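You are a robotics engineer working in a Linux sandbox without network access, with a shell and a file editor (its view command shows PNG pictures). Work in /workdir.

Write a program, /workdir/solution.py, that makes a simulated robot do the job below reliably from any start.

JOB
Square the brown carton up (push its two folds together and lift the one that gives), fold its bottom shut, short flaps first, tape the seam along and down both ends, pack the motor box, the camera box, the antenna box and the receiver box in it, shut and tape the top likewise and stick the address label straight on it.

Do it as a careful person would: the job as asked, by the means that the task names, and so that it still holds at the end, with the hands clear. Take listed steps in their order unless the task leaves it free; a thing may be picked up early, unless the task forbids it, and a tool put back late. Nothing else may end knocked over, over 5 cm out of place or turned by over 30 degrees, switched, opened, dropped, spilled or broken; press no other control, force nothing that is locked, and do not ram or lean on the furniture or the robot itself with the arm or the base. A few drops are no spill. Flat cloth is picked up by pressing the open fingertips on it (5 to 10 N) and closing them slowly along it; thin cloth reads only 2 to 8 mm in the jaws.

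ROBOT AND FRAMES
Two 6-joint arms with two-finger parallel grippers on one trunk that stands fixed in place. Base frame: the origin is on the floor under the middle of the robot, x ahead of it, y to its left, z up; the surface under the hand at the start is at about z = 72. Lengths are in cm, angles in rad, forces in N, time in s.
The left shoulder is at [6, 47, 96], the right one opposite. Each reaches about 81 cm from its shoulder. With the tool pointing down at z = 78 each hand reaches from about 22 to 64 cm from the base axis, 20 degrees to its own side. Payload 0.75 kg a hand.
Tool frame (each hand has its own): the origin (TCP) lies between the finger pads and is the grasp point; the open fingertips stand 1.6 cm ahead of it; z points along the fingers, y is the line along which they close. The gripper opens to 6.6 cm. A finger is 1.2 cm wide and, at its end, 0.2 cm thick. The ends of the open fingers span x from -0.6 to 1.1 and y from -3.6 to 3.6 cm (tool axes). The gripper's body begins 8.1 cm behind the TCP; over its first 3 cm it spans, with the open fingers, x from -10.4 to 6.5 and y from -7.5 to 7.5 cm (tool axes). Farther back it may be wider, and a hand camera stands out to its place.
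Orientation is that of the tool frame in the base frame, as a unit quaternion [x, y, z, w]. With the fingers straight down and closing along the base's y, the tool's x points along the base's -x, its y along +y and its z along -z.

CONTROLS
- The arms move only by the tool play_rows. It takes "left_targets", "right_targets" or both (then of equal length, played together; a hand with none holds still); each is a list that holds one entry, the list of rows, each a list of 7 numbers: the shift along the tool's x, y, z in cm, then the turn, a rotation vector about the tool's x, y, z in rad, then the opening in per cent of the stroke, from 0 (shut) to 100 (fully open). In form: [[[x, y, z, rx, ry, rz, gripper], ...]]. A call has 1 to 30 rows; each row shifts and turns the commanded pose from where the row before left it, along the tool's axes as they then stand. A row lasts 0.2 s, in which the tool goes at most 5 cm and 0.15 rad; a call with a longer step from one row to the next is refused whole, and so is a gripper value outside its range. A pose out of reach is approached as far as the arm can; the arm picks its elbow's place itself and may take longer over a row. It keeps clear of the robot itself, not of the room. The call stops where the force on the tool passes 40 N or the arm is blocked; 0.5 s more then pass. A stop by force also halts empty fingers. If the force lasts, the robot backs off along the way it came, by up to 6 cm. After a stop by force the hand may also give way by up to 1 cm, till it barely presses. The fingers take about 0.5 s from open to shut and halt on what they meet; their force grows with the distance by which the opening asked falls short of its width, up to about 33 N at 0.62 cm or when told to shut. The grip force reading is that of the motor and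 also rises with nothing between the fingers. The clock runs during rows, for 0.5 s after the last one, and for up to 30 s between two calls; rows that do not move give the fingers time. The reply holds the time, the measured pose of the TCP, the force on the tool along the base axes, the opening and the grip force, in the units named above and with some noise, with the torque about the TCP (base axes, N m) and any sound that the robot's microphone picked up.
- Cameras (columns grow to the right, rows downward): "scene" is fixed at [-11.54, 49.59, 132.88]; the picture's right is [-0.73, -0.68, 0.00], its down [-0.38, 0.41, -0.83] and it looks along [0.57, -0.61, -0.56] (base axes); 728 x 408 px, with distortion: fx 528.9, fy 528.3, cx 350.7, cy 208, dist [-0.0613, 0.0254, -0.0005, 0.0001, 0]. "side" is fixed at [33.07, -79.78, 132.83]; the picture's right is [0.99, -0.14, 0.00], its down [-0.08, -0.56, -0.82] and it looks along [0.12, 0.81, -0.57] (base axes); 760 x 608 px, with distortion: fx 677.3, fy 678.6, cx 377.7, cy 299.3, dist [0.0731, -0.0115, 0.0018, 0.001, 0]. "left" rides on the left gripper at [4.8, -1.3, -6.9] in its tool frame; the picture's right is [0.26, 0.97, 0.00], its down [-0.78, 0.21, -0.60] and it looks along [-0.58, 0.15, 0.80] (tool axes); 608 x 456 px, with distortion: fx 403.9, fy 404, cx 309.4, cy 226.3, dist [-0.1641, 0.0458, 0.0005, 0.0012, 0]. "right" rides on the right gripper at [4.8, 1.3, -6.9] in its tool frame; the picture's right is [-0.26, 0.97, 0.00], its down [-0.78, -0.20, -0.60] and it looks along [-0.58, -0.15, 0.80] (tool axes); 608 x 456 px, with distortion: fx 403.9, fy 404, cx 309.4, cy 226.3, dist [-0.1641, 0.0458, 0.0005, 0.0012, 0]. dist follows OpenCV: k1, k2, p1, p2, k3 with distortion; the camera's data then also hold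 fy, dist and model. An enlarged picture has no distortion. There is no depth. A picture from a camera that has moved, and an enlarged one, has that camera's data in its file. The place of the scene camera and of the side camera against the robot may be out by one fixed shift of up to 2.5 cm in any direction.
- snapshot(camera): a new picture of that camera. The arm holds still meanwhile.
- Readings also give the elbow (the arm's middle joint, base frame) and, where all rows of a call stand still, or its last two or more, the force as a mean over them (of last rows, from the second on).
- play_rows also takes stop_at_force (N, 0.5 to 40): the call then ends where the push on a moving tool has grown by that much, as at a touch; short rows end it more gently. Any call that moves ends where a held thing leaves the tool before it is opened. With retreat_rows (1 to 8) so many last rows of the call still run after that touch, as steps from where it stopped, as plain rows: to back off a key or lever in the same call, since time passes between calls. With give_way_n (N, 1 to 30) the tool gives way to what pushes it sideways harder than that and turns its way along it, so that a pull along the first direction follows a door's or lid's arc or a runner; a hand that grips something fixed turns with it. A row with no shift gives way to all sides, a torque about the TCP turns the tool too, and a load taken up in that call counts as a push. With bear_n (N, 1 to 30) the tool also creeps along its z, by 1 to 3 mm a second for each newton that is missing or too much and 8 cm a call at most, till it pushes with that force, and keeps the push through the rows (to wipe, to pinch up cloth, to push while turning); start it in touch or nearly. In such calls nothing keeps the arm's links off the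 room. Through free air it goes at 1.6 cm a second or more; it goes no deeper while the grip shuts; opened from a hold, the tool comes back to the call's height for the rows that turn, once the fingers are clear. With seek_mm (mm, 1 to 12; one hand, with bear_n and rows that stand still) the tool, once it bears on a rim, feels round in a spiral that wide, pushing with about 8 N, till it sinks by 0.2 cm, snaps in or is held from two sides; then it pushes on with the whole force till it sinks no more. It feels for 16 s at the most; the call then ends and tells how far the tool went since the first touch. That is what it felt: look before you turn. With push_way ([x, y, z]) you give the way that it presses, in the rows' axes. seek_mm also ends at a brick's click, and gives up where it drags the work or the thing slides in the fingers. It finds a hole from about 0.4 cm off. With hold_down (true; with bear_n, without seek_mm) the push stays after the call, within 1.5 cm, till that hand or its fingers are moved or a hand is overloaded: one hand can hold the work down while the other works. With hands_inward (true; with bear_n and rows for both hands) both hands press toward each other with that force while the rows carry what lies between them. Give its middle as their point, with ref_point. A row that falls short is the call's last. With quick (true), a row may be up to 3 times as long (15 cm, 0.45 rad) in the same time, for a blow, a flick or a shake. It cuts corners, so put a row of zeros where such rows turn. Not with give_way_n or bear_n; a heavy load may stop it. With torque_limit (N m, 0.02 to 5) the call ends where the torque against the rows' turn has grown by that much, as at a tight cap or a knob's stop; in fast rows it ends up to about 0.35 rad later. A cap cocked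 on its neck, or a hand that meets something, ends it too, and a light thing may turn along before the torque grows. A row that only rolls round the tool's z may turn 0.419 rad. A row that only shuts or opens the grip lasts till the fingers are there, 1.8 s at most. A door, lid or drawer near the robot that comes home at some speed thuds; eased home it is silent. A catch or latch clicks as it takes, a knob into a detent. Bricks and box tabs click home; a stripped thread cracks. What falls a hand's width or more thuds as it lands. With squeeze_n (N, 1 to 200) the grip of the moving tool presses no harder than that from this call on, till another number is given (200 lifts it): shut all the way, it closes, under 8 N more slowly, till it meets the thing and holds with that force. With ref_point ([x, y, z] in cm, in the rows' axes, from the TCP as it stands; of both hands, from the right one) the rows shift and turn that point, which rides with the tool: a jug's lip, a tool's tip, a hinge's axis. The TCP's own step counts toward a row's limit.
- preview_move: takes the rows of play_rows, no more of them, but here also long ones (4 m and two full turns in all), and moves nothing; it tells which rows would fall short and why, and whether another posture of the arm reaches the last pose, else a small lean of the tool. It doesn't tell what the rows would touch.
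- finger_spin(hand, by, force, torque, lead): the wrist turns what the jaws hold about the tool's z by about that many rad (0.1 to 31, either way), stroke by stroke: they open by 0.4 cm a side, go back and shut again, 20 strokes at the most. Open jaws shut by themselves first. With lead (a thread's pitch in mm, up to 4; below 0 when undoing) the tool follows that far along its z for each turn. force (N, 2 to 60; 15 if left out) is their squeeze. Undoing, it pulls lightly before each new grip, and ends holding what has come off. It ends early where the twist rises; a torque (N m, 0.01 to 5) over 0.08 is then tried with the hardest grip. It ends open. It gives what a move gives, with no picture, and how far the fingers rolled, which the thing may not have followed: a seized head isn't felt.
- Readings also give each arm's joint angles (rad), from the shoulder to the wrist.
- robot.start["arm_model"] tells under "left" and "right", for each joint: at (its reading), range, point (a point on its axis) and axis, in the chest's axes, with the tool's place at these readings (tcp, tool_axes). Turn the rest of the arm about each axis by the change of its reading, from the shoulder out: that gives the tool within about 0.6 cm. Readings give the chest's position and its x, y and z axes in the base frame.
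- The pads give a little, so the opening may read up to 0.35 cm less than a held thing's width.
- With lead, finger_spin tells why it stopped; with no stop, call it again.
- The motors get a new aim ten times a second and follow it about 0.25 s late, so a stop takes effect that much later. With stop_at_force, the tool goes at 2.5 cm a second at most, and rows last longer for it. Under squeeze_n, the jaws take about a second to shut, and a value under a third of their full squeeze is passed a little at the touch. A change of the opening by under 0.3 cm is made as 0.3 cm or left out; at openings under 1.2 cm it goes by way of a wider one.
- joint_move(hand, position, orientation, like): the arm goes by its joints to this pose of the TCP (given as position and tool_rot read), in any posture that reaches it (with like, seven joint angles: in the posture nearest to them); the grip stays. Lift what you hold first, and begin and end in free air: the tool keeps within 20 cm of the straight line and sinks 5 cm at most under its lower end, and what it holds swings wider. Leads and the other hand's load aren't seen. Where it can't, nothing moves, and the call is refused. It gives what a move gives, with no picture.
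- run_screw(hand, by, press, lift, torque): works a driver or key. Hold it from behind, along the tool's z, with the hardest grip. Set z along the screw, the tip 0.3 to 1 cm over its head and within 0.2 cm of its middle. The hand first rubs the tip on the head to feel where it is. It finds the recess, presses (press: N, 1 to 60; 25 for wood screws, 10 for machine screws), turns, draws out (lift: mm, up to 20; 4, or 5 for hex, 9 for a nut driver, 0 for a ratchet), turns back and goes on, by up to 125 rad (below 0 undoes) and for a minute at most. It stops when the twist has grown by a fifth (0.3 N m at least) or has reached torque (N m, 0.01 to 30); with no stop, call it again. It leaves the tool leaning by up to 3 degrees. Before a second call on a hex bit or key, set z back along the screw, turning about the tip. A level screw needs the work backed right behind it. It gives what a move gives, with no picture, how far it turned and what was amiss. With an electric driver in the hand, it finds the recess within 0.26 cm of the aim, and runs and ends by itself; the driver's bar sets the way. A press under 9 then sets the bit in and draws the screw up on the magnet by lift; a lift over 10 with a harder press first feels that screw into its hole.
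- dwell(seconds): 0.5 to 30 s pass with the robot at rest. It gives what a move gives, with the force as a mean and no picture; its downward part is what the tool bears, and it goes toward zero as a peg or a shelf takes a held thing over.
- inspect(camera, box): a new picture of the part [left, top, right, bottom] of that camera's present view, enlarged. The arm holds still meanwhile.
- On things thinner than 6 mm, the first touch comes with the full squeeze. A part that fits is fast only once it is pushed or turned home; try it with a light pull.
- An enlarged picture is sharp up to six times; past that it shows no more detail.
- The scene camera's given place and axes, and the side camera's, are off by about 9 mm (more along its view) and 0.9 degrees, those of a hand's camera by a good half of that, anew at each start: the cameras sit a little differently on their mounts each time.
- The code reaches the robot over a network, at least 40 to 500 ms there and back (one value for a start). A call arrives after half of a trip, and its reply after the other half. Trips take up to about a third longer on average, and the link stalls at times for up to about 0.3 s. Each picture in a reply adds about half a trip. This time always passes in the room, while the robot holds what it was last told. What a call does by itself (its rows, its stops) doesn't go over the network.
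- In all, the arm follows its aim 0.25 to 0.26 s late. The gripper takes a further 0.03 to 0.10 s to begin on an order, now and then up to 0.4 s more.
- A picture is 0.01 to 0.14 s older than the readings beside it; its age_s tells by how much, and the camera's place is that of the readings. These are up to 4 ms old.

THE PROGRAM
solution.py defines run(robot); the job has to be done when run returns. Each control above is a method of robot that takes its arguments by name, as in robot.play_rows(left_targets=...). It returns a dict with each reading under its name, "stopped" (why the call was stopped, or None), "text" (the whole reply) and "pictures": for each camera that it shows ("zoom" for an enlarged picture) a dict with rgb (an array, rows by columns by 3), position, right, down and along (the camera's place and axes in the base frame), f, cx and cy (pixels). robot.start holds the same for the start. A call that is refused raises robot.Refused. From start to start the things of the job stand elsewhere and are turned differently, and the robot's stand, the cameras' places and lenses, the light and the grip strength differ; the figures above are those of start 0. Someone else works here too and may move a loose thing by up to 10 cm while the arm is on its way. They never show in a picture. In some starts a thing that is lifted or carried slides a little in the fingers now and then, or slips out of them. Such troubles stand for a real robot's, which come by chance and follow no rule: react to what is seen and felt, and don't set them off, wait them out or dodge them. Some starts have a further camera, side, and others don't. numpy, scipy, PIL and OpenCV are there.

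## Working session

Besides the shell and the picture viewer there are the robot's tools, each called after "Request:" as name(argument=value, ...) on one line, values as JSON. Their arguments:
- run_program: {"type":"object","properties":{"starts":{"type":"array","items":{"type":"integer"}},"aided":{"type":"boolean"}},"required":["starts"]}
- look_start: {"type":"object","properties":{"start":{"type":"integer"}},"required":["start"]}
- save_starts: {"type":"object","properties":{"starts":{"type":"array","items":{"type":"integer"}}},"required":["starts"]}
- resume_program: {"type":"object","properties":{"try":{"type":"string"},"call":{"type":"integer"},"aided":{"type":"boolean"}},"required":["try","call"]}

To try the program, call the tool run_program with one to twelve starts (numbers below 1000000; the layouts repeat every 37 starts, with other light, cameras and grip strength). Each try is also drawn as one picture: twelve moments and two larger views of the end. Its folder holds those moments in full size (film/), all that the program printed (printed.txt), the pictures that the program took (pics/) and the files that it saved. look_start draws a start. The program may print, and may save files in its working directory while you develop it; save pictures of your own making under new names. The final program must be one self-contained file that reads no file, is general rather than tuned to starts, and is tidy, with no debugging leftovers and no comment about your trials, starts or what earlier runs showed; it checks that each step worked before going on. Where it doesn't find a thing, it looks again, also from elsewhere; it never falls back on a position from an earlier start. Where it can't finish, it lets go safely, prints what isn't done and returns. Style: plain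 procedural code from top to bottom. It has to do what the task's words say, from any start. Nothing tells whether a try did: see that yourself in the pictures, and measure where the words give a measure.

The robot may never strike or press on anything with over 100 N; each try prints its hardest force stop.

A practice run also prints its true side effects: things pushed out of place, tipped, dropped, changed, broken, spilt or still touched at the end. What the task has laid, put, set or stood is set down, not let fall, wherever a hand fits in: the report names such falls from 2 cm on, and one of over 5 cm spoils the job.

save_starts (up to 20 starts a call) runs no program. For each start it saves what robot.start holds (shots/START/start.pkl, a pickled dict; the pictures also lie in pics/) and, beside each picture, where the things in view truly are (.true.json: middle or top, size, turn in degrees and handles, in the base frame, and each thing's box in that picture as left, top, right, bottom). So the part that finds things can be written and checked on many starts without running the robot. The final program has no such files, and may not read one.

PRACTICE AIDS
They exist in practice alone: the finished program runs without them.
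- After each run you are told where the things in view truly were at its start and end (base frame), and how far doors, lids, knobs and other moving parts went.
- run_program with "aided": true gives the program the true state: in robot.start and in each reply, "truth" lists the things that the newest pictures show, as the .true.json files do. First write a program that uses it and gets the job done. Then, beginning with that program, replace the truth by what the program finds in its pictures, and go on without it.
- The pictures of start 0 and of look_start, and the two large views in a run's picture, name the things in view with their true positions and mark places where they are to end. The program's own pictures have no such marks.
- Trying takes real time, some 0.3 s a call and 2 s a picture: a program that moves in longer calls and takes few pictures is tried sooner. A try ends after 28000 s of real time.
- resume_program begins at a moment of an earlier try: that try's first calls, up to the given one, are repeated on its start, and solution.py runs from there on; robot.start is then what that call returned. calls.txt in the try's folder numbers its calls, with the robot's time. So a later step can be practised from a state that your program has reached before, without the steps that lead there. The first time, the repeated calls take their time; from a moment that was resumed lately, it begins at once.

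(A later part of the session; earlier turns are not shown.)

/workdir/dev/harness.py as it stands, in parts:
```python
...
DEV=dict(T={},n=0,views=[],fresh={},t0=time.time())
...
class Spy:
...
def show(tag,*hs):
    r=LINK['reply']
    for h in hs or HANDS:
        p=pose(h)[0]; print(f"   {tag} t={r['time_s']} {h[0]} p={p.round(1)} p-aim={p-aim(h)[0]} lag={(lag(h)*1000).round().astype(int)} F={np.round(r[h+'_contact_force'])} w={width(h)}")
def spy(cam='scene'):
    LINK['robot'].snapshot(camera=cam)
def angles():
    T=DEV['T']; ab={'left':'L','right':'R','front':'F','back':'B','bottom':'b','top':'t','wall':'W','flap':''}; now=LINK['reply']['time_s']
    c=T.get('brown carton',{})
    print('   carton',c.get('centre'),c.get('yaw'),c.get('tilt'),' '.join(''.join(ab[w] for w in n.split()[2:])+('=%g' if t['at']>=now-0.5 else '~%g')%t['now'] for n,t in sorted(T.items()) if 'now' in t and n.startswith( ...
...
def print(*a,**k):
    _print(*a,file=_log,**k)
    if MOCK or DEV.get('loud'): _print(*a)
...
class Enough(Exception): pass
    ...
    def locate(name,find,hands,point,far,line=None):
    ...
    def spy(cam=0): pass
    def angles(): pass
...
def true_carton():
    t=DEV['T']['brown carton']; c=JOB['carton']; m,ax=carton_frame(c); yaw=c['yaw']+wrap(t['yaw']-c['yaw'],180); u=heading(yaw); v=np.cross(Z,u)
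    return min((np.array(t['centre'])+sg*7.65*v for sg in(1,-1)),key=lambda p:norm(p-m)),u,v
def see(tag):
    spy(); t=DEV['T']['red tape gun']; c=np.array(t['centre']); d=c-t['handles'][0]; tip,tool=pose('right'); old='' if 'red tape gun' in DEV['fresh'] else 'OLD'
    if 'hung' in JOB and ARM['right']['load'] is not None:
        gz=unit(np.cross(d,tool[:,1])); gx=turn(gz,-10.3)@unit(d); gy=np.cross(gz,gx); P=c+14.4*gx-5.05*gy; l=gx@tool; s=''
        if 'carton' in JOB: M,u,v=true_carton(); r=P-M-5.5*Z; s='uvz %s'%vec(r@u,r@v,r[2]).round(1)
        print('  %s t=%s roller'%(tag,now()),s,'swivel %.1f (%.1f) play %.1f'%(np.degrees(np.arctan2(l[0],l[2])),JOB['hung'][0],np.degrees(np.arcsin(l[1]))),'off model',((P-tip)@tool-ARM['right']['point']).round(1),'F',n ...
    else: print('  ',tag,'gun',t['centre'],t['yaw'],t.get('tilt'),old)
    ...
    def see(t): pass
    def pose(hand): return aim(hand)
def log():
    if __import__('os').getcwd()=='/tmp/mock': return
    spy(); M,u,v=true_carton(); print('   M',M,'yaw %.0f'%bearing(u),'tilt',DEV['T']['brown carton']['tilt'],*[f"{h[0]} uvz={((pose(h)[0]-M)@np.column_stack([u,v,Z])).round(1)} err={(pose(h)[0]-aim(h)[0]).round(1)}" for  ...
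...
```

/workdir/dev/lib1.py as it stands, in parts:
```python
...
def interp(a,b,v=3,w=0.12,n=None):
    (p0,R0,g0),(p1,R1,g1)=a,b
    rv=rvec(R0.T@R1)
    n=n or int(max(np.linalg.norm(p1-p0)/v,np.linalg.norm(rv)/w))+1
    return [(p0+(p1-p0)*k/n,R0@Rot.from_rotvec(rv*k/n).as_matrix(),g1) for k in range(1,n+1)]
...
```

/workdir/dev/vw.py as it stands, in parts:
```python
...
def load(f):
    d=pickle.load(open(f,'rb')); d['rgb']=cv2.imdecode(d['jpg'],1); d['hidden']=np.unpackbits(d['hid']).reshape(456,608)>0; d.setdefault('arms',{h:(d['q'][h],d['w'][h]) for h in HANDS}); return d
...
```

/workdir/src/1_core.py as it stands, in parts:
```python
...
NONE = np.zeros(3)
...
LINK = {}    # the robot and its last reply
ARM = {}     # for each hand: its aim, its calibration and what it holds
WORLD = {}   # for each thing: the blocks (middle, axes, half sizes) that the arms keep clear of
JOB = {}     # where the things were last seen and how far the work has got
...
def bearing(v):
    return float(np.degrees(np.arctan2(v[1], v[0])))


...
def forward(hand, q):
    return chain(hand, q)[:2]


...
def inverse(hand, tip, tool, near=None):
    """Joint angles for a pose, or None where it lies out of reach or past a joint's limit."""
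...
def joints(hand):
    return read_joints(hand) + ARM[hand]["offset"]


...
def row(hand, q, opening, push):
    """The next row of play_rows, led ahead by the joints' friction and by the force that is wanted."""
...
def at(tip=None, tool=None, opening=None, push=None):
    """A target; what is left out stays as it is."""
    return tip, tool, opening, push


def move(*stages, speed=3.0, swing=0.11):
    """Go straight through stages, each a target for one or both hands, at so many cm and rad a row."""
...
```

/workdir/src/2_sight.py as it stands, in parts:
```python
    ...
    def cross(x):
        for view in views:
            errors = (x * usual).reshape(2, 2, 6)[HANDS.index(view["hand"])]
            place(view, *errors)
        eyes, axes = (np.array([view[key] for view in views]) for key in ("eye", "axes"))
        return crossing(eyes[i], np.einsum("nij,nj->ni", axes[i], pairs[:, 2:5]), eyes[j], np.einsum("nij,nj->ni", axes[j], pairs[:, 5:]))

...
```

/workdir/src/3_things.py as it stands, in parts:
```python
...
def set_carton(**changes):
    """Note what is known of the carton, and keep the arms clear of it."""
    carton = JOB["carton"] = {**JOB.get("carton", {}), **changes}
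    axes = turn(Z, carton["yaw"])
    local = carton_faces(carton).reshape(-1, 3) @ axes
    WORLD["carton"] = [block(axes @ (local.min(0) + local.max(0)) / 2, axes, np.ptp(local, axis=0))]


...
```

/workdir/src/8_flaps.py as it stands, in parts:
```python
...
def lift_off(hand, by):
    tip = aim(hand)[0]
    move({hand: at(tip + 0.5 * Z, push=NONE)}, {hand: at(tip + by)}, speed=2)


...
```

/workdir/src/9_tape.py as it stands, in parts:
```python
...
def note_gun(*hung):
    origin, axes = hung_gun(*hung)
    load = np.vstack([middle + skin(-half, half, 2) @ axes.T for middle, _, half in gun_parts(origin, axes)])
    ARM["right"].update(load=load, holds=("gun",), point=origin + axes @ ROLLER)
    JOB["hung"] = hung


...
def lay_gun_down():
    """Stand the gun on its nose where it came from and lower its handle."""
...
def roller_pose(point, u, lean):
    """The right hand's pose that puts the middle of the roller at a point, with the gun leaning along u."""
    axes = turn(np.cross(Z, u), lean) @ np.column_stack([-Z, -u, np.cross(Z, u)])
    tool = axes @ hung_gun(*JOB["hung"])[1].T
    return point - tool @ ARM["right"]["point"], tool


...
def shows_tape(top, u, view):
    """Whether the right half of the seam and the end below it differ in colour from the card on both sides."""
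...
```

```bash
cd /workdir && sed -n 330,346p src/1_core.py; sed -n 376,513p src/1_core.py
```

```text
        if all(leg(a, b, margin) is not None for a, b in zip(way, way[1:])):
            return [q for a, b in zip(way, way[1:]) for q in leg(a, b, margin)] or [goal]
    return None


# ---------------------------------------------------------------- moving

def row(hand, q, opening, push):
    """The next row of play_rows, led ahead by the joints' friction and by the force that is wanted."""
    arm = ARM[hand]
    arm["way"] = np.clip(arm["way"] + (q - arm["q"]) / 0.002, -1, 1)
    lead = arm["bias"] + arm["trim"] + arm["friction"] * arm["way"] + levers(hand, q, arm["point"])[0].T @ push / STIFFNESS
    tip, tool = forward(hand, q - arm["offset"] + lead)
    was_tip, was_tool = arm["sent"]
    shift = was_tool.T @ (tip - TIP * tool[:, 2] - was_tip + TIP * was_tool[:, 2])
    swing = turn_of(was_tool.T @ tool)
    share = min(1, 4.95 / max(norm(shift), 1e-6), 0.149 / max(norm(swing), 1e-6))
        done += int(at[1]) - 1


def straight(hand, q, targets, counts):
    """Rows along straight lines through targets (tip, tool, opening, force), or None where one is out of reach."""
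    track = []
    for (tip0, tool0, _, push0), (tip1, tool1, opening, push1), count in zip(targets, targets[1:], counts):
        swing = turn_of(tool0.T @ tool1)
        for k in np.arange(1, count + 1) / count:
            q = inverse(hand, tip0 + (tip1 - tip0) * k, tool0 @ cv2.Rodrigues(swing * k)[0], q)
            if q is None:
                return None
            track.append((q, opening, push0 + (push1 - push0) * k))
    return track


def at(tip=None, tool=None, opening=None, push=None):
    """A target; what is left out stays as it is."""
    return tip, tool, opening, push


def move(*stages, speed=3.0, swing=0.11):
    """Go straight through stages, each a target for one or both hands, at so many cm and rad a row."""
    hands = [hand for hand in HANDS if any(hand in stage for stage in stages)]
    targets = {hand: [(*aim(hand), ARM[hand]["opening"], ARM[hand]["push"])] for hand in hands}
    counts = []
    for stage in stages:
        most = 0
        for hand in hands:
            old = targets[hand][-1]
            new = tuple(was if wanted is None else wanted for was, wanted in zip(old, stage.get(hand, at())))
            targets[hand].append(new)
            most = max(most, norm(new[0] - old[0]) / speed, norm(turn_of(old[1].T @ new[1])) / swing, norm(new[3] - old[3]) / 3)
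        counts.append(int(most) + 1)
    tracks = {hand: straight(hand, ARM[hand]["q"], targets[hand], counts) for hand in hands}
    if any(track is None for track in tracks.values()):
        raise Trouble("a straight move leaves the arm's reach")
    play(tracks)


def go(hand, *target, speed=3.0, swing=0.11, **named):
    move({hand: at(*target, **named)}, speed=speed, swing=swing)


def shift(hand, by, **named):
    go(hand, aim(hand)[0] + by, **named)


def grip(hand, opening, rows=3):
    move(*[{hand: at(opening=opening)}] * rows)


def squeeze(hand, force):
    """Shut a hand, and from now on grip with no more than a force."""
    play({hand: [(ARM[hand]["q"], 0, ARM[hand]["push"])] * 6}, squeeze_n=force)


def release(hand, opening):
    ARM[hand].update(load=None, holds=None, point=NONE)
    grip(hand, opening)


def learn(hand):
    """Update the model of how far each joint trails its command, from a move in free air."""
    arm = ARM[hand]
    trail = lag(hand) + arm["bias"] + arm["friction"] * arm["way"]
    arm["trails"] = arm["trails"][-39:] + [(arm["way"].copy(), trail)]
    ways, trails = (np.array(column) for column in zip(*arm["trails"]))
    for j in range(6):
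        good = (np.abs(ways[:, j]) > 0.99) & (np.abs(trails[:, j]) < 0.06)
        terms = np.vstack([np.column_stack([np.ones(good.sum()), ways[good, j]]), 0.8 * np.eye(2)])
        bias, friction = np.linalg.lstsq(terms, np.r_[trails[good, j], 0, 0.8 * FRICTION[j]], rcond=None)[0]
        arm["bias"][j], arm["friction"][j] = bias, max(friction, 0.4 * FRICTION[j])


def travel(goals):
    """Bring hands through free air to postures; goals maps a hand to (joint angles, opening)."""
    if any(q is None for q, _ in goals.values()):
        raise Trouble("a pose is out of reach")
    now = {hand: (ARM[hand]["q"], ARM[hand]["opening"]) for hand in HANDS}
    plans = []
    if len(goals) == 2:
        ways = {hand: route(hand, *goals[hand]) for hand in HANDS}
        if all(ways.values()):
            need = min([3.5] + [apart(*({hand: end[hand][i] for hand in HANDS} for i in (0, 1))) - 0.5 for end in (now, goals)])
            openings = {hand: goals[hand][1] for hand in HANDS}
            steps = range(max(len(way) for way in ways.values()))
            if all(apart({hand: way[min(k, len(way) - 1)] for hand, way in ways.items()}, openings) >= need for k in steps):
                plans = [ways]
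    for order in itertools.permutations(goals):
        if not plans:
            places = dict(now)
            for hand in order:
                plans.append({hand: route(hand, *goals[hand], places[OTHER[hand]])})
                places[hand] = goals[hand]
            plans = plans if all(way for plan in plans for way in plan.values()) else []
    if not plans:
        raise Trouble("no free way for the arms")
    for ways in plans:
        tracks = {}
        for hand, way in ways.items():
            ARM[hand]["trim"] = np.zeros(6)
            before = way[-2] if len(way) > 1 else ARM[hand]["q"]
            tracks[hand] = [(q, goals[hand][1], NONE) for q in way[:-1] + [0.3 * before + 0.7 * way[-1], way[-1]]]
        play(tracks, most=18)
        for hand in ways:
            if norm(pose(hand)[0] - aim(hand)[0]) > 4:
                anchor(hand)
                raise Trouble(f"the {hand} hand did not get where it was sent")
            if ARM[hand]["load"] is None:
                learn(hand)


def reach(targets):
    """Travel to targets (tip, tool, opening)."""
    travel({hand: (inverse(hand, tip, tool), ARM[hand]["opening"] if opening is None else opening)
            for hand, (tip, tool, opening, _) in targets.items()})


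def settle(*hands, within=0.2):
    """In free air, trim the commands till the hands stand where they are meant to."""
    for _ in range(3):
        tracks = {}
        for hand in hands:
            arm, error = ARM[hand], lag(hand)
            reaches = levers(hand, arm["q"], arm["point"])[0]
            if norm(reaches @ error) > within or np.abs(error).max() > 0.025:
                matters = (np.linalg.norm(reaches, axis=0) * np.abs(error) > within / 3) | (np.abs(error) > 0.012)
                arm["trim"] = np.clip(arm["trim"] + 0.85 * error * matters, -0.07, 0.07)
                back = matters & (error * arm["way"] < 0)
                arm["way"] = np.where(back, 0.6 * np.sign(error), arm["way"])
                tracks[hand] = [(arm["q"], arm["opening"], arm["push"])]
        if not tracks:
            return
        play(tracks)
```

```bash
cd /workdir && cat > dev/tvs.py <<'E'
import sys,re,glob,numpy as np
np.set_printoptions(precision=2,suppress=True,linewidth=200)
R=[]
for pat in sys.argv[1:]:
  for f in sorted(glob.glob(f'/workdir/runs/{pat}_*/log.txt')):
    cur=None
    for l in open(f):
        l=l.strip()
        if l.startswith('CHECKPOINT'): step=l.split()[1]; cur=None
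        m=re.search(r'carton +x +(\S+) y +(\S+) yaw +(\S+).*err \[(.*?)\] yaw (\S+)',l)
        if m: car=[float(m[1]),float(m[2]),float(m[3])]; err=[float(x) for x in m[4].split()]+[float(m[5])]
        if l.startswith('hung'): cur=dict(run=f.split('/')[3].replace('_start','/'),step=step[-1],c=[],car=car,err=err); R.append(cur); continue
        if cur is None: continue
        m=re.match(r'(down|edge|leant|over|w2|tab|up|again|off) t=.*uvz \[(.*?)\] swivel (\S+) \((\S+)\).*off model \[(.*?)\]',l)
        if m: cur[m[1]]=np.array(m[2].split(),float); cur[m[1]+'_sw']=float(m[3])-float(m[4]); cur[m[1]+'_om']=np.array(m[5].split(),float)
        m=re.match(r'contrast \[(.*?)\]',l)
        if m: cur['c'].append(min(map(float,m[1].split() or [0])))
R=[r for r in R if 'off' in r]
for k in 'down edge leant over w2 tab up again'.split():
    a=np.array([r[k] for r in R]); print(k.ljust(6),'mean',a.mean(0),'sd',a.std(0),'min',a.min(0),'max',a.max(0))
print(len(R))
for r in sorted(R,key=lambda r:-max(abs(r[k][1]) for k in('tab','up','w2')))[:14]:
    print(r['run'],r['step'],'v',[float(r[k][1]) for k in 'down edge leant over w2 tab up again'.split()],'upz',r['up'][2],'car',r['car'],'err',r['err'],'c',r['c'][3:6])
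print('low')
for r in R:
    if min(r['c'][:5] or [0])<0.1: print(r['run'],r['step'],'v',[float(r[k][1]) for k in 'down edge leant over w2 tab up again'.split()],'z',[float(r[k][2]) for k in 'down edge w2 tab up again'.split()],r['c'][:8])
for s in '1234':
    print(s,np.array([[r[k][1] for k in 'down edge leant over w2 tab up again'.split()] for r in R if r['step']==s]).mean(0))
E
python3 dev/tvs.py 136 137 138 140
```

```text
down   mean [-1.49 -0.25  0.88] sd [0.68 1.2  0.81] min [-3.6 -2.3  0.5] max [ 3.4 11.5  9.6]
edge   mean [ 9.08 -0.07  0.75] sd [0.96 1.16 0.58] min [ 7.5 -1.7  0.4] max [16.5 11.4  7.4]
leant  mean [10.62 -0.57  0.42] sd [1.3  1.14 0.9 ] min [ 8.8 -2.7 -2.5] max [19.9 10.5  3. ]
over   mean [13.93 -0.58 -2.55] sd [0.98 1.17 1.03] min [11.5 -2.4 -4.7] max [21.2 10.8  2.7]
w2     mean [12.27  0.05 -4.27] sd [0.8  1.27 1.08] min [ 6.6 -4.8 -5.5] max [16.5 11.4  3.8]
tab    mean [12.26  0.4  -6.26] sd [0.89 1.25 1.26] min [ 5.7 -4.5 -7.6] max [16.3 11.4  2.1]
up     mean [11.67  0.56 -0.37] sd [1.05 1.3  1.32] min [ 7.7 -3.8 -2.9] max [16.3 11.8  7. ]
again  mean [12.32 -0.12 -6.9 ] sd [0.97 1.23 1.43] min [ 6.3 -3.7 -8.4] max [18.3 11.5  1. ]
135
136/20 2 v [11.5, 11.4, 10.5, 10.8, 11.4, 11.4, 11.8, 11.5] upz 7.0 car [38.7, -11.5, -85.6] err [-0.0, 0.9, 0.1, 0.4] c [0.0, 0.25, 0.0]
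136/31 2 v [-1.5, -1.6, -2.4, -1.8, -4.8, -4.5, -3.8, -3.7] upz 1.3 car [39.8, -10.0, -89.4] err [-0.7, 0.2, 0.1, 0.6] c [0.02, 0.53, 0.48]
136/31 2 v [-0.8, -0.9, -1.9, -1.6, -3.8, -3.5, -3.0, -2.8] upz 1.3 car [40.4, -10.2, -89.0] err [-0.7, 0.3, 0.1, 1.0] c [0.02, 0.54, 0.48]
138/14 2 v [0.3, 1.0, 0.8, 0.4, 1.2, 1.6, 2.1, 0.8] upz -0.7 car [38.9, -9.9, -86.2] err [-0.3, 0.6, 0.1, 1.8] c [0.32, 0.31]
138/7 1 v [0.9, 1.1, 1.0, 0.3, 1.0, 1.4, 2.0, 0.8] upz 0.7 car [38.6, -10.5, -90.4] err [0.4, -0.1, 0.1, 1.6] c [0.15, 0.13]
140/1001 3 v [1.0, 0.8, 0.1, 0.0, 0.8, 1.3, 2.0, 0.8] upz -0.8 car [36.8, -13.1, -92.8] err [0.3, -0.2, 0.0, 0.2] c [0.28, 0.26]
136/15 3 v [0.7, 1.1, 0.5, 0.5, 1.0, 1.4, 1.9, 0.8] upz -1.5 car [36.4, -10.7, -94.6] err [0.6, 0.0, 0.0, 0.4] c [0.18, 0.17]
136/31 2 v [-2.3, -1.7, -2.7, -2.2, -1.9, -1.4, -1.4, -1.7] upz -2.8 car [40.1, -10.0, -88.9] err [-0.7, 0.3, 0.1, 1.1] c [0.02, 0.55, 0.48]
136/11 3 v [0.9, 1.1, 0.1, 0.5, 0.6, 1.1, 1.8, 0.5] upz -1.4 car [37.0, -8.5, -93.3] err [0.5, 0.0, 0.0, -0.3] c [0.22, 0.2]
136/31 2 v [-1.4, -1.0, -1.7, -2.4, -1.8, -1.4, -1.4, -2.1] upz -2.5 car [39.8, -9.9, -88.5] err [-0.4, 0.4, 0.1, 1.5] c [0.02, 0.55, 0.49]
140/1015 1 v [0.4, 0.4, -0.1, -0.3, 0.8, 1.3, 1.8, 0.5] upz 0.8 car [39.0, -10.0, -91.0] err [0.1, -0.1, 0.5, 0.0] c [0.59, 0.57]
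137/35 3 v [0.4, 0.4, -0.1, 0.6, 1.4, 1.7, 0.5, 1.0] upz 1.0 car [36.3, -8.2, -92.7] err [0.1, -0.3, 0.0, 0.3] c [0.26, 0.23]
136/15 1 v [0.4, 0.7, 0.3, 0.2, 1.1, 1.6, 1.5, 1.0] upz -1.5 car [39.0, -10.4, -91.2] err [0.6, -0.0, 0.1, -0.2] c [0.18, 0.16]
138/27 2 v [-1.5, -1.4, -1.8, -2.1, -1.6, -1.4, -0.8, -1.8] upz -1.0 car [36.6, -8.6, -85.1] err [0.4, 0.7, 0.1, 0.9] c [0.29, 0.26]
low
136/18 2 v [-0.6, -0.4, -0.9, -0.8, 0.2, 0.4, 0.3, -0.2] z [0.7, 0.6, -5.1, -7.3, -2.9, -8.1] [0.64, 0.58, 0.52, 0.0, 0.51, 0.47, 0.45, 0.04]
136/18 2 v [-0.5, -0.4, -0.8, -0.7, 0.2, 0.4, 0.3, 0.1] z [0.7, 0.7, -5.0, -7.1, -2.6, -7.9] [0.64, 0.58, 0.51, 0.01, 0.5, 0.47, 0.45, 0.07]
136/20 2 v [11.5, 11.4, 10.5, 10.8, 11.4, 11.4, 11.8, 11.5] z [9.6, 7.4, 3.8, 2.1, 7.0, 0.4] [0.67, 0.0, 0.54, 0.0, 0.25, 0.0, 0.25, 0.0]
136/31 2 v [-1.4, -1.0, -1.7, -2.4, -1.8, -1.4, -1.4, -2.1] z [0.7, 0.8, -4.8, -6.9, -2.5, -7.6] [0.65, 0.62, 0.53, 0.02, 0.55, 0.49, 0.44, 0.03]
136/31 2 v [-1.5, -1.6, -2.4, -1.8, -4.8, -4.5, -3.8, -3.7] z [0.7, 0.7, 1.0, 0.9, 1.3, 0.8] [0.65, 0.62, 0.53, 0.02, 0.53, 0.48, 0.43, 0.01]
136/31 2 v [-2.3, -1.7, -2.7, -2.2, -1.9, -1.4, -1.4, -1.7] z [0.7, 0.7, -5.3, -7.5, -2.8, -8.4] [0.65, 0.63, 0.54, 0.02, 0.55, 0.48, 0.45, 0.15]
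136/31 2 v [-0.8, -0.9, -1.9, -1.6, -3.8, -3.5, -3.0, -2.8] z [0.7, 0.7, 1.0, 0.9, 1.3, 1.0] [0.65, 0.61, 0.53, 0.02, 0.54, 0.48, 0.44, 0.0]
136/33 2 v [-1.3, -0.5, -1.4, -1.3, -0.4, 0.0, -0.9, -0.7] z [1.7, 0.7, -2.9, -5.1, 0.8, 1.0] [0.67, 0.01, 0.55, 0.0, 0.09, 0.01, 0.09, 0.01]
137/25 4 v [-0.7, -0.7, -1.6, -1.1, -0.6, -0.3, -0.8, -0.9] z [1.6, 0.7, -3.6, -5.8, 0.9, -6.6] [0.69, 0.01, 0.58, 0.01, 0.2, 0.01, 0.2, 0.01]
137/31 4 v [-1.1, -0.8, -1.2, -1.0, -0.1, 0.2, -0.0, -0.3] z [1.4, 0.7, -3.6, -5.7, 1.1, -6.4] [0.66, 0.01, 0.51, 0.01, 0.32, 0.0, 0.45, 0.01]
138/33 3 v [-0.7, -0.8, -1.4, -0.5, -0.6, -0.0, -0.2, -0.3] z [2.0, 0.4, -2.9, -5.0, 1.1, -6.1] [0.23, 0.03, 0.0, 0.01, 0.02]
138/33 3 v [0.1, 0.0, -0.1, 0.5, 0.8, 1.2, 0.8, 0.6] z [2.1, 0.5, -2.7, -5.0, 1.5, -5.7] [0.63, 0.01, 0.54, 0.01, 0.03, 0.37, 0.01]
138/33 3 v [-1.3, -1.1, -1.2, -0.6, -0.4, -0.1, -0.3, -0.4] z [2.1, 0.5, -2.8, -4.7, 1.6, -5.7] [0.64, 0.02, 0.53, 0.01, 0.06, 0.01, 0.42, 0.01]
138/33 4 v [-1.4, -1.3, -0.9, -0.5, -0.1, 0.0, 0.3, 0.0] z [1.8, 0.7, -2.3, -4.6, 1.8, -5.5] [0.67, 0.63, 0.01, 0.55, 0.52, 0.0, 0.26, 0.11]
1 [-0.02  0.21 -0.32 -0.55  0.19  0.57  0.65 -0.  ]
2 [-0.46 -0.21 -0.7  -0.85 -0.31  0.05  0.19 -0.39]
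3 [-0.03  0.09 -0.52 -0.27  0.29  0.59  0.8  -0.  ]
4 [-0.45 -0.38 -0.77 -0.57  0.14  0.49  0.73 -0.02]
```

```bash
cd /workdir && ls runs/139_start1001/film; awk 'NR>=505 && NR<=620 {printf "%s:%s%s ", $1,$2,($4=="snapshot"?"*":"")}' runs/139_start1001/calls.txt; echo; head -3 runs/139_start1001/calls.txt; cat src/8_flaps.py
```

```text
00_0s.png
01_66s.png
02_104s.png
03_151s.png
04_225s.png
05_325s.png
06_513s.png
07_705s.png
08_919s.png
09_1078s.png
10_1261s.png
11_1441s.png
505:1022.5 506:1022.6* 507:1025.6 508:1025.7* 509:1028.8 510:1028.8* 511:1033.0 512:1033.1* 513:1034.4 514:1036.4 515:1038.4 516:1042.8 517:1043.6 518:1043.7* 519:1043.8* 520:1050.6 521:1051.6 522:1052.4 523:1053.2 524:1054.0 525:1056.4 526:1059.2 527:1059.2* 528:1062.0 529:1062.1* 530:1063.3 531:1064.0 532:1064.8 533:1066.0 534:1069.4 535:1075.4 536:1076.2 537:1078.0 538:1079.4 539:1081.6 540:1081.7* 541:1083.9 542:1084.7 543:1086.5 544:1087.9 545:1088.9 546:1093.1 547:1097.3 548:1099.5 549:1101.9 550:1103.7 551:1107.5 552:1110.9 553:1113.9 554:1116.9 555:1118.3 556:1120.7 557:1123.2 558:1128.5 559:1130.7 560:1131.9 561:1136.3 562:1136.4* 563:1139.5 564:1139.6* 565:1144.2 566:1145.2 567:1145.3* 568:1145.4* 569:1154.1 570:1157.7 571:1158.7 572:1159.5 573:1160.3 574:1161.0 575:1163.5 576:1168.7 577:1170.2 578:1171.2 579:1172.2 580:1176.7 581:1179.7 582:1183.7 583:1183.7* 584:1183.9* 585:1193.3 586:1197.3 587:1198.3 588:1199.1 589:1199.9 590:1200.7 591:1203.1 592:1208.8 593:1210.4 594:1211.4 595:1212.4 596:1216.0 597:1216.0* 598:1216.2* 599:1223.7 600:1227.3 601:1228.4 602:1229.2 603:1230.0 604:1230.8 605:1233.2 606:1236.1 607:1236.2* 608:1238.6 609:1238.7* 610:1239.9 611:1240.6 612:1241.4 613:1242.6 614:1246.0 615:1252.0 616:1252.8 617:1254.6 618:1256.0 619:1258.0 620:1258.1* 
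1 2.5 s play_rows
2 2.5 s snapshot
3 2.6 s snapshot
# ---------------------------------------------------------------- the flaps

def flap_axes(outward, angle):
    """The way along a flap from its hinge and the normal of its outer face."""
    return Z * cos(angle) - outward * sin(angle), outward * cos(angle) + Z * sin(angle)


def spring(stiffness, angle, lever):
    """The force with which a flap that is folded for the first time pushes back."""
    return stiffness * np.radians(0.425 * abs(angle) + 5.4) / lever


def short_flap_stage(middle, u, angle, off=0.0, rise=0.0):
    """Each hand's inner finger on a short flap; past the level, the outer finger closes on the wall and pinches the fold."""
    v, stage = np.cross(Z, u), {}
    opening = OPEN if angle <= 90 else np.clip(4.8 * sin(angle) - 0.3 * cos(angle) + np.interp(angle, (100, 125), (1.6, 0.3)), 1.2, OPEN)
    force = spring(50, angle, 4.8) if angle > -5 and not off else 0
    for hand in HANDS:
        along, normal = flap_axes(SIDE[hand] * u, angle)
        tip = middle + SIDE[hand] * (11.2 + opening / 2) * u + 3.5 * v + (5.25 + rise) * Z + 4.8 * along + (0.3 + off) * normal
        stage[hand] = at(tip, frame(v * sin(25) - Z * cos(25), -u), opening, -force * (normal if angle < 90 else Z * sin(angle)))
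    return stage


def fold_short_flaps(middle, u):
    """Fold both short flaps right in, so that they spring back to about level."""
    stage = partial(short_flap_stage, middle, u)
    reach(stage(-20, 2, 2))
    move(stage(-20, 1))
    settle(*HANDS)
    move(*[stage(angle) for angle in range(-17, 169, 5)], *[{hand: at(*target[:2], 0, NONE) for hand, target in stage(175).items()}] * 4)
    move(*[{hand: at(opening=4.6, push=NONE) for hand in HANDS}] * 3)
    move(stage(100, 1), stage(60, 3), stage(60, 3, 3), speed=1.5)
    set_carton(left=95, right=95)


def long_flap_target(hand, top, u, way, angle, opening, moment=0.0, off=0.0, rise=0.0):
    """A hand that comes down along the seam and bends its long flap inward (way 1) or outward (-1) with a fingertip.

    Open, it stands astride the flap. The two hands push in one line, so that the carton neither slides nor twists.
    """
    outward, inward = SIDE[hand] * np.cross(Z, u), -SIDE[hand] * u
    along, normal = flap_axes(way * outward, way * angle)
    tip = 7.65 * outward + 5.4 * along
    if way * angle < 0:
        tip, normal = 7.65 * outward + LONG_FLAP * along - 2.2 * Z, way * outward
    tip += (0.4 + off) * normal - way * opening / 2 * outward + (0.4 - np.interp(angle, (20, 60), (0, 1)) * (opening > 0)) * inward + rise * Z
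    return at(top + tip, frame((0.8 + 0.15 * way) * inward - Z, outward), opening, -moment / 5.4 * normal)


def bend_long_flaps(top, u, end, astride=True):
    """Bend both long flaps at once to an angle; they spring back about half way."""
    way, starts = np.sign(end), vec(JOB["carton"]["near"], JOB["carton"]["far"])

    def stage(share, moment=0.0, off=0.0, rise=0.0):
        angles = starts + share * (end - starts)
        openings = np.interp(way * angles, (5, 35), (4.6, 2.5)) * astride
        return {hand: long_flap_target(hand, top, u, way, angle, opening, moment, off, rise) for hand, angle, opening in zip(HANDS, angles, openings)}

    reach(stage(0, 0, 1.7, 6))
    move(stage(0, 0, 1.7), speed=1.5)
    settle(*HANDS, within=0.3)
    move(*[stage(share, np.interp(share, (0, 0.3, 0.9, 1), (0, 25, 33, 33 if astride else 48))) for share in np.linspace(0, 1, 24)], speed=1)
    move(stage(0.9), stage(0.55, 0, 0.5), stage(0.5, 0, 0.8, 6), speed=1.2)
    set_carton(near=0.55 * end, far=0.55 * end)


def lift_off(hand, by):
    tip = aim(hand)[0]
    move({hand: at(tip + 0.5 * Z, push=NONE)}, {hand: at(tip + by)}, speed=2)


def fold_flaps():
    """Fold the short flaps and then the long ones, till the pictures show all four folded."""
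    for _ in range(6):
        middle, u = centre_carton(*FLAPS)
        near, right, far, left = (JOB["carton"][flap] for flap in FLAPS)
        if min(near, far) > 39:
            return
        if min(left, right) < 60 and max(near, far) < 20:
            fold_short_flaps(middle, u)
        elif min(near, far) < 7:
            bend_long_flaps(middle + 5.5 * Z, u, 60)
        else:
            bend_long_flaps(middle + 5.5 * Z, u, 90, astride=False)
    raise Trouble("the flaps do not stay folded")


def hold_flaps(top, u):
    """Press both long flaps down near the left end, with one of the left hand's fingers on each."""
    tool, point = frame(u - Z, -np.cross(Z, u)), top - 8 * u
    reach({"left": at(point + 9 * Z, tool, OPEN)})
    go("left", point + 5 * Z)
    settle("left")
    move({"left": at(point + 3 * Z, push=-3 * Z)}, *[{"left": at(point + 0.2 * Z, opening=5, push=-16 * Z)}] * 2, speed=0.7)
    set_carton(near=90, far=90)
    if not -1.3 < (pose("left")[0] - top)[2] < 1.2:
        raise Trouble("the long flaps do not lie flat")
```

```bash
cd /workdir && awk 'NR>=465 && NR<=506 {printf "%s:%s%s ", $1,$2,($4=="snapshot"?"*":"")}' runs/139_start1001/calls.txt; echo; sed -n 1,60p dev/harness.py | cut -c1-250; ls runs/139_start1001/pics | grep png | sed -n '95,112p' | tr '\n' ' '
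```

```text
465:937.6 466:938.4 467:940.8 468:943.5 469:943.6* 470:946.4 471:946.4* 472:947.7 473:948.4 474:949.2 475:950.4 476:953.9 477:959.9 478:960.7 479:962.5 480:963.9 481:966.1 482:966.2* 483:968.5 484:969.3 485:970.1 486:970.9 487:972.7 488:974.3 489:975.3 490:979.5 491:983.7 492:985.9 493:988.2 494:990.0 495:993.8 496:997.2 497:1000.4 498:1003.4 499:1004.8 500:1007.2 501:1009.7 502:1014.9 503:1017.1 504:1018.3 505:1022.5 506:1022.6* 


# ================= development harness
import pickle, time, traceback
np.set_printoptions(precision=2,suppress=True,linewidth=200)
DEV=dict(T={},n=0,views=[],fresh={},t0=time.time())
def _note(r):
    DEV['fresh']={t['name']:t for t in r.get('truth') or []}
    for n,t in DEV['fresh'].items(): DEV['T'][n]=dict(t,at=r.get('time_s',LINK.get('reply',{}).get('time_s',0)))
class Spy:
    def __init__(s,robot): s.robot=robot; s.start=robot.start; s.Refused=robot.Refused; _note(robot.start)
    def __getattr__(s,name):
        f=getattr(s.robot,name)
        def g(**k):
            DEV['n']+=1; t0=time.time(); r=f(**k); _note(r)
            if time.time()-t0>60:
                print('SLOW call',DEV['n'],name,'%.0f s'%(time.time()-t0)); DEV['slow']=DEV.get('slow',0)+time.time()-t0; DEV['troubles'].append('slow@%d'%DEV['n'])
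                if DEV['slow']>400: raise SystemExit('SLOW')
            for l in r.get('text','').split('\n'):
                if l.startswith('heard'): print('     ',r.get('time_s'),l[:90])
            if r.get('stopped'): print('     ',r['time_s'],'STOP',r['stopped'])
            return r
        return g
_picture=picture
def picture(hand):
    v=_picture(hand)
    d={k:x for k,x in v.items() if k in('hand','lens','read','eye','axes','arms')}
    d.update(jpg=cv2.imencode('.png',v['rgb'])[1],hid=np.packbits(v['hidden']),truth=dict(DEV['T']),fresh=list(DEV['fresh']),t=LINK['reply']['time_s'],n=DEV['n'],
             q={h:read_joints(h) for h in HANDS},w={h:width(h) for h in HANDS},ARM={h:dict(ARM[h]) for h in HANDS},WORLD=dict(WORLD),tag=DEV.get('tag'),job={k:x for k,x in JOB.items()})
    pickle.dump(d,open('view_%04d.pkl'%DEV['n'],'wb'))
    return v
def checkpoint(name):
    pickle.dump(dict(ARM=ARM,WORLD=WORLD,JOB=JOB,reply={k:v for k,v in LINK['reply'].items() if k!='pictures'},n=DEV['n'],T=DEV['T']),open(f'ck_{name}.pkl','wb'))
    print(f'CHECKPOINT {name} call {DEV["n"]} t={LINK["reply"]["time_s"]} real={time.time()-DEV["t0"]:.0f}')
def restore(robot,path):
    c=pickle.load(open('/workdir/runs/'+path,'rb')); WORLD.clear(); ARM.update(c['ARM']); WORLD.update(c['WORLD']); JOB.update(c['JOB']); DEV.update(n=c['n'],T=c['T'])
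    LINK.update(robot=Spy(robot),reply=c['reply'],heard=[]); k=JOB.get('carton',{})
    for h in HANDS: ARM[h].setdefault('holds',None)
    d=max(norm(np.subtract(robot.start[h+'_position'],c['reply'][h+'_position'])) for h in HANDS)
    if d>1: raise SystemExit('REPLAY DIVERGED %.1f'%d)
    if 'short' in k: k.update(left=k['short'],right=k.pop('short'),near=k['long'],far=k.pop('long'))
def show(tag,*hs):
    r=LINK['reply']
    for h in hs or HANDS:
        p=pose(h)[0]; print(f"   {tag} t={r['time_s']} {h[0]} p={p.round(1)} p-aim={p-aim(h)[0]} lag={(lag(h)*1000).round().astype(int)} F={np.round(r[h+'_contact_force'])} w={width(h)}")
def spy(cam='scene'):
    LINK['robot'].snapshot(camera=cam)
def angles():
    T=DEV['T']; ab={'left':'L','right':'R','front':'F','back':'B','bottom':'b','top':'t','wall':'W','flap':''}; now=LINK['reply']['time_s']
    c=T.get('brown carton',{})
    print('   carton',c.get('centre'),c.get('yaw'),c.get('tilt'),' '.join(''.join(ab[w] for w in n.split()[2:])+('=%g' if t['at']>=now-0.5 else '~%g')%t['now'] for n,t in sorted(T.items()) if 'now' in t and n.startswith('brown') and ('top' if JOB['ca
def now(): return LINK['reply']['time_s']
def _watch(fn,key,truth,period,off=lambda t:0,dyaw=0):
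    f=globals()[fn]
    def g(*a):
        t0=time.process_time(); ok=f(*a); k=key or a[0]; t=DEV['T'].get(truth or k)
        if not ok: print('    ',now(),fn,k,'NOT FOUND q=%.2f'%DEV.get('q',9))
        elif t: print('    ',now(),k,'err',(JOB[k][0]-t['centre']-off(t))[:2].round(1),'yaw %.1f'%wrap(JOB[k][1]-t['yaw']-dyaw,90 if k=='motor box' else period),'q=%.2f'%DEV.get('q',9),'cpu %.1f'%(time.process_time()-t0),'' if (truth or k) in DEV['fr
        return ok
    globals()[fn]=g
496_left.png 497_right.png 507_left.png 508_right.png 510_left.png 511_right.png 518_right.png 520_right.png 531_right.png 557_right.png 559_right.png 561_right.png 563_right.png 569_left.png 570_right.png 578_right.png 580_right.png 592_right.png 
```

```bash
cd /workdir && cat > dev/m9.py <<'E'
import inspect
def main(robot):
    c=pickle.load(open('/workdir/runs/140_start1001/ck_tape_half3.pkl','rb')); ARM.update(c['ARM']); WORLD.update(c['WORLD']); JOB.update(c['JOB']); DEV.update(T=c['T'])
    LINK.update(robot=Spy(robot),reply=robot.start); spy()
    M,u,v=true_carton(); top=M+5.5*Z; print('true',M,bearing(u)); set_carton(x=M[0],y=M[1],yaw=bearing(u),near=90,far=90)
    note_gun(1.5,-1.0,0.85); WORLD.pop('gun',None); see('start'); show('start'); angles()
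    tip,tool=pose('right'); print('tool y bearing',bearing(tool[:,1]),'model',bearing(roller_pose(top,u,25)[1][:,1]))
    for h,q,push,op in(('right',inverse('right',*roller_pose(top-2*u+1.2*Z,u,25)),-7*Z,0),('left',joints('left'),-16*Z,5)):
        ARM[h].update(q=q,sent=forward(h,q),way=np.zeros(6),trim=np.zeros(6))
        for _ in range(4): row(h,q,op,push)
    def roller(along, rise, lean, push=NONE):
        across = np.interp(rise, (-1.8, 0.6), (-0.7, 0)) * np.cross(Z, u)
        return {"right": at(*roller_pose(top + along * u + across + rise * Z, u, lean), push=push)}
    def s(t): see(t); angles()
    move(roller(9, 1.2, 33, -7 * Z), speed=0.8); s('edge')
    move(roller(10.8, 1, 42, -6 * Z), roller(11, 0.6, 62, -4 * Z), speed=0.8, swing=0.06); s('leant')
    move(roller(14.3, 0, 62, -2 * Z), roller(14, -1.8, 62), speed=0.8); s('over')
    move(roller(12.5, -2.8, 62, -3 * u), {**roller(11.5, -2.8, 62, -7 * u), "left": at(push=3 * u - 20 * Z)}, speed=0.4); s('w2')
    move(roller(11.5, -5, 62, -7 * u), speed=0.4); s('tab')
    move(roller(11.5, 1, 62, -7 * u), speed=0.4); s('up')
    move(roller(13.8, 0.6, 62), {**roller(13.6, -2.5, 62), "left": at(push=-16 * Z)}, roller(12, -5.6, 62, -4 * u), speed=0.7); s('again')
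    move(*[roller(12.5 + out, -5.6, lean, -3 * u) for out, lean in ((0, 62), (0, 50), (0.05, 40), (0.5, 30))], speed=1.2, swing=0.06)
    move(roller(22, -5.6, 30), speed=0.8); s('off')
    move(roller(22, 3, 20))
    lift_off("left", 5 * Z); lay_gun_down()
    try: locate("tape", lambda views, _: shows_tape(top, u, views[0]), ["right"], top + 6 * u, 34, u)
    except Trouble as e: print(e)
E
grep -n "^def run" -A22 dev/harness.py | cut -c1-200; dev/mk dev/m9.py
```

```text
106:def run(robot):
107-    try: main(robot)
108-    except Enough: checkpoint(DEV['stop'])
109-    except Exception:
110-        e=traceback.format_exc(); print(e); _print(e[-500:])
111-    _print('END',DEV.get('step'),'t',LINK['reply']['time_s'],'calls',DEV['n'],'real %.0f'%(time.time()-DEV['t0']),*['\n '+t for t in DEV['troubles'][:6]])
112-if __import__('os').getcwd()=='/tmp/mock':
113-    def locate(name,find,hands,point,far,line=None):
114-        postures={hand: ARM[hand]["q"] if hand in hands or busy(hand) else REST for hand in HANDS}
115-        for hand in hands:
116-            q,eye=viewpoint(hand,point,far,postures[OTHER[hand]],[],line)
117-            if q is None: print('MOCK: no viewpoint',name,hand)
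118-            else: postures[hand]=q
119-        travel({hand: (q, OPEN) for hand, q in postures.items() if not busy(hand)})
120-        if name=='carton' and JOB.get('carton',{}).get('shear',0)>80: set_carton(shear=90)
121-        return []
122-    def settle(*a,**k): pass
123-    def learn(hand): pass
124-    def spy(cam=0): pass
125-    def angles(): pass
126-    def check_hold(*a): pass
127-def true_carton():
128-    t=DEV['T']['brown carton']; c=JOB['carton']; m,ax=carton_frame(c); yaw=c['yaw']+wrap(t['yaw']-c['yaw'],180); u=heading(yaw); v=np.cross(Z,u)
19:56:04
```

Request:
resume_program(try="139_start1001", call=489, aided=true)

```text
start 1001: the program ran to its end; ended at 1023 s after 27 calls; force stops 0; side effects: none; picture: runs/141_start1001/film.png
truly, at the start (base frame, cm): brown carton middle [41.5, -11.5, 72.2], turned -90.0 degrees; motor box middle [30.5, 19.5, 74.0], turned -86.0 degrees; brown carton inside top [37.0, -11.5, 79.8], turned -90.0 degrees; camera box middle [28.0, 12.7, 73.8], turned 6.0 degrees; antenna box middle [42.2, 23.3, 73.4], turned 20.0 degrees; receiver box middle [47.1, 4.9, 73.2], turned 104.0 degrees; address label middle [51.8, 17.0, 79.5], turned -90.0 degrees; brown carton back wall middle [41.5, -26.5, 73.1], turned to 178.0 degrees (shut 90.0, open 0.0); brown carton back bottom flap middle [32.6, -26.5, 73.1], turned to 0.0 degrees (shut 90.0, open 0.0); brown carton front bottom flap middle [32.6, -11.5, 72.2], turned to 0.0 degrees (shut 90.0, open 0.0); brown carton left wall middle [41.5, -8.0, 72.8], turned to 2.0 degrees (shut 90.0, open 0.0); brown carton left bottom flap middle [33.0, -8.0, 72.8], turned to 0.0 degrees (shut 90.0, open 0.0); brown carton right wall middle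 [41.5, -30.0, 72.4], turned to 2.0 degrees (shut 90.0, open 0.0); brown carton right bottom flap middle [33.0, -30.0, 72.4], turned to -0.0 degrees (shut 90.0, open 0.0); brown carton back top flap middle [50.4, -26.5, 73.1], turned to 0.0 degrees (shut 90.0, open 0.0); brown carton front top flap middle [50.4, -11.5, 72.2], turned to 0.0 degrees (shut 90.0, open 0.0)
truly, at the end (base frame, cm): brown carton middle [29.6, -12.5, 77.2], turned 86.0 degrees; motor box middle [33.0, -14.6, 74.6], turned -97.0 degrees; brown carton inside top [37.3, -13.0, 72.8], turned 86.0 degrees; camera box middle [40.3, -14.6, 74.4], turned 85.0 degrees; antenna box middle [33.8, -6.9, 74.1], turned 83.0 degrees; receiver box middle [40.2, -8.0, 73.9], turned -97.0 degrees; address label middle [51.8, 17.0, 79.5], turned -90.0 degrees; brown carton left top flap middle [36.8, -20.3, 81.3], turned to 99.7 degrees (shut 90.0, open 0.0); brown carton left wall middle [36.6, -24.0, 77.2], turned to 89.3 degrees (shut 90.0, open 0.0); brown carton back top flap middle [41.2, -13.0, 82.3], turned to 90.7 degrees (shut 90.0, open 0.0); brown carton front top flap middle [33.4, -12.7, 82.2], turned to 90.8 degrees (shut 90.0, open 0.0); red tape gun middle [46.6, -52.0, 74.9], turned 6.0 degrees; brown carton left bottom flap middle [36.8, -20.2, 72.5], turned to 89.8 degrees (shut 90.0, open 0.0); brown carton back wall middle [45.0, -13.3, 77.2], turned to 90.7 degrees (shut 90.0, open 0.0); brown carton right top flap middle [37.8, -5.5, 81.5], turned to 96.7 degrees (shut 90.0, open 0.0); brown carton back bottom flap middle [41.2, -13.0, 72.2], turned to 90.1 degrees (shut 90.0, open 0.0)
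truly, parts that move: brown carton back wall turns from 90 (shut) to 0 (open) degrees: 178 at the start, 45 to 178 on the way, 90.7 at the end; brown carton back bottom flap turns from 90 (shut) to 0 (open) degrees: 0 at the start, 0 to 91 on the way, 90.1 at the end; brown carton front bottom flap turns from 90 (shut) to 0 (open) degrees: 0 at the start, 0 to 90.9 on the way, 90.1 at the end; brown carton left wall turns from 90 (shut) to 0 (open) degrees: 2 at the start, 2 to 135 on the way, 89.3 at the end; brown carton left bottom flap turns from 90 (shut) to 0 (open) degrees: 0 at the start, 0 to 172 on the way, 89.8 at the end; brown carton right wall turns from 90 (shut) to 0 (open) degrees: 2 at the start, 2 to 135 on the way, 89.3 at the end; brown carton right bottom flap turns from 90 (shut) to 0 (open) degrees: -0 at the start, -0 to 172 on the way, 89.8 at the end; brown carton back top flap turns from 90 (shut) to 0 (open) degrees: 0 at the start, -66.5 to 90.7 on the way, 90.7 at the end
END None t 1023.0 calls 27 real 789
```

```bash
cd /workdir && cut -c1-200 runs/141_start1001/log.txt; ls runs/141_start1001/pics | grep png | tail -8
```

```text
true [ 37.23 -13.03  77.2 ] -93.99999999999997
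  start t=975.3 roller uvz [-2.5  1.   0.6] swivel 0.3 (1.5) play 0.6 off model [-0.1  0.6  1.3] F [-8. -4. -1.] w 2.17 grip 32.4 
   start t=975.3 l p=[38.  -4.9 82.5] p-aim=[  0.57 -13.27 -18.74] lag=[ -266  -257  -196  -184   897 -1667] F=[-3.  4. 24.] w=4.97
   start t=975.3 r p=[ 37.6 -17.4 104.9] p-aim=[ 0.19 17.49  3.9 ] lag=[-718  191  184  516  547 -657] F=[-8. -4. -1.] w=2.17
   carton [29.6, -12.5, 77.2] 86.0 90 Bt=90.7 Ft=90.8 Lt=99.4 Rt=96.8
tool y bearing 86.55688739888289 model 86.00000000000004
      979.8 heard: rip, rip, rip
  edge t=979.8 roller uvz [7.8 0.6 0.7] swivel 0.2 (1.5) play 2.9 off model [-0.2  1.6  1.4] F [10.  4.  7.] w 2.19 grip 33.0 
   carton [29.6, -12.5, 77.2] 86.0 90 Bt=90.7 Ft=90.9 Lt=99.6 Rt~96.8
      983.9 heard: rip, rip
  leant t=983.9 roller uvz [ 9.1 -0.3  0.7] swivel -0.3 (1.5) play 3.6 off model [-0.4  1.8  1.5] F [ 1. -0.  2.] w 2.21 grip 33.0 
   carton [29.6, -12.5, 77.2] 86.0 90 Bt=90.7 Ft=90.9 Lt=99.7 Rt~96.8
      986.2 heard: rip
  over t=986.2 roller uvz [12.3  0.  -1.9] swivel -0.1 (1.5) play 0.2 off model [-0.4  0.4  1.4] F [ 2. -2.  1.] w 2.17 grip 31.9 
   carton [29.6, -12.5, 77.2] 86.0 90 Bt=90.7 Ft=90.8 Lt=99.7 Rt=97
      988.6 heard: rip
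  w2 t=988.6 roller uvz [12.   0.7 -5. ] swivel -0.3 (1.5) play -6.1 off model [-0.4 -2.2  1.1] F [  6. -20.  -8.] w 2.3 grip 33.0 
   carton [29.6, -12.5, 77.2] 86.0 90 Bt=90.7 Ft=90.9 Lt=99.7 Rt=97
      990.6 heard: snap, rip
  tab t=990.6 roller uvz [12.3  1.4 -7.2] swivel -0.2 (1.5) play -7.0 off model [-0.4 -2.5  1. ] F [  2. -17.   2.] w 2.3 grip 32.7 
   carton [29.6, -12.5, 77.2] 86.0 90 Bt=90.7 Ft=90.9 Lt=99.7 Rt~97
      994.5 heard: rip, snap, rip
  up t=994.5 roller uvz [12.1  1.9 -1.4] swivel -0.4 (1.5) play -7.5 off model [-0.5 -2.7  0.9] F [ -0. -12. -13.] w 2.44 grip 32.9 
   carton [29.6, -12.5, 77.2] 86.0 90 Bt=90.7 Ft=90.9 Lt=99.7 Rt~97
      998.0 heard: rip, snap, rip
  again t=998.0 roller uvz [12.3  0.6 -7.9] swivel 0.2 (1.5) play -6.7 off model [-0.3 -2.3  1. ] F [  1. -11.   1.] w 2.28 grip 32.8 
   carton [29.6, -12.5, 77.2] 86.0 90 Bt=90.7 Ft=90.8 Lt=99.7 Rt~97
      1004.1 heard: snap
  off t=1004.1 roller uvz [23.  -0.3 -7.4] swivel 0.5 (1.5) play -6.2 off model [-0.1 -2.1  1. ] F [-9.  4. -7.] w 2.28 grip 33.1 
   carton [29.6, -12.5, 77.2] 86.0 90 Bt=90.7 Ft=90.8 Lt=99.7 Rt~97
   contrast [0.68 0.67]
   contrast [0.62 0.62]
   contrast [0.57 0.56]
   contrast [0.29 0.28]
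   contrast [0.25]
546_scene.png
548_scene.png
550_scene.png
552_scene.png
554_scene.png
556_scene.png
559_scene.png
567_right.png
```

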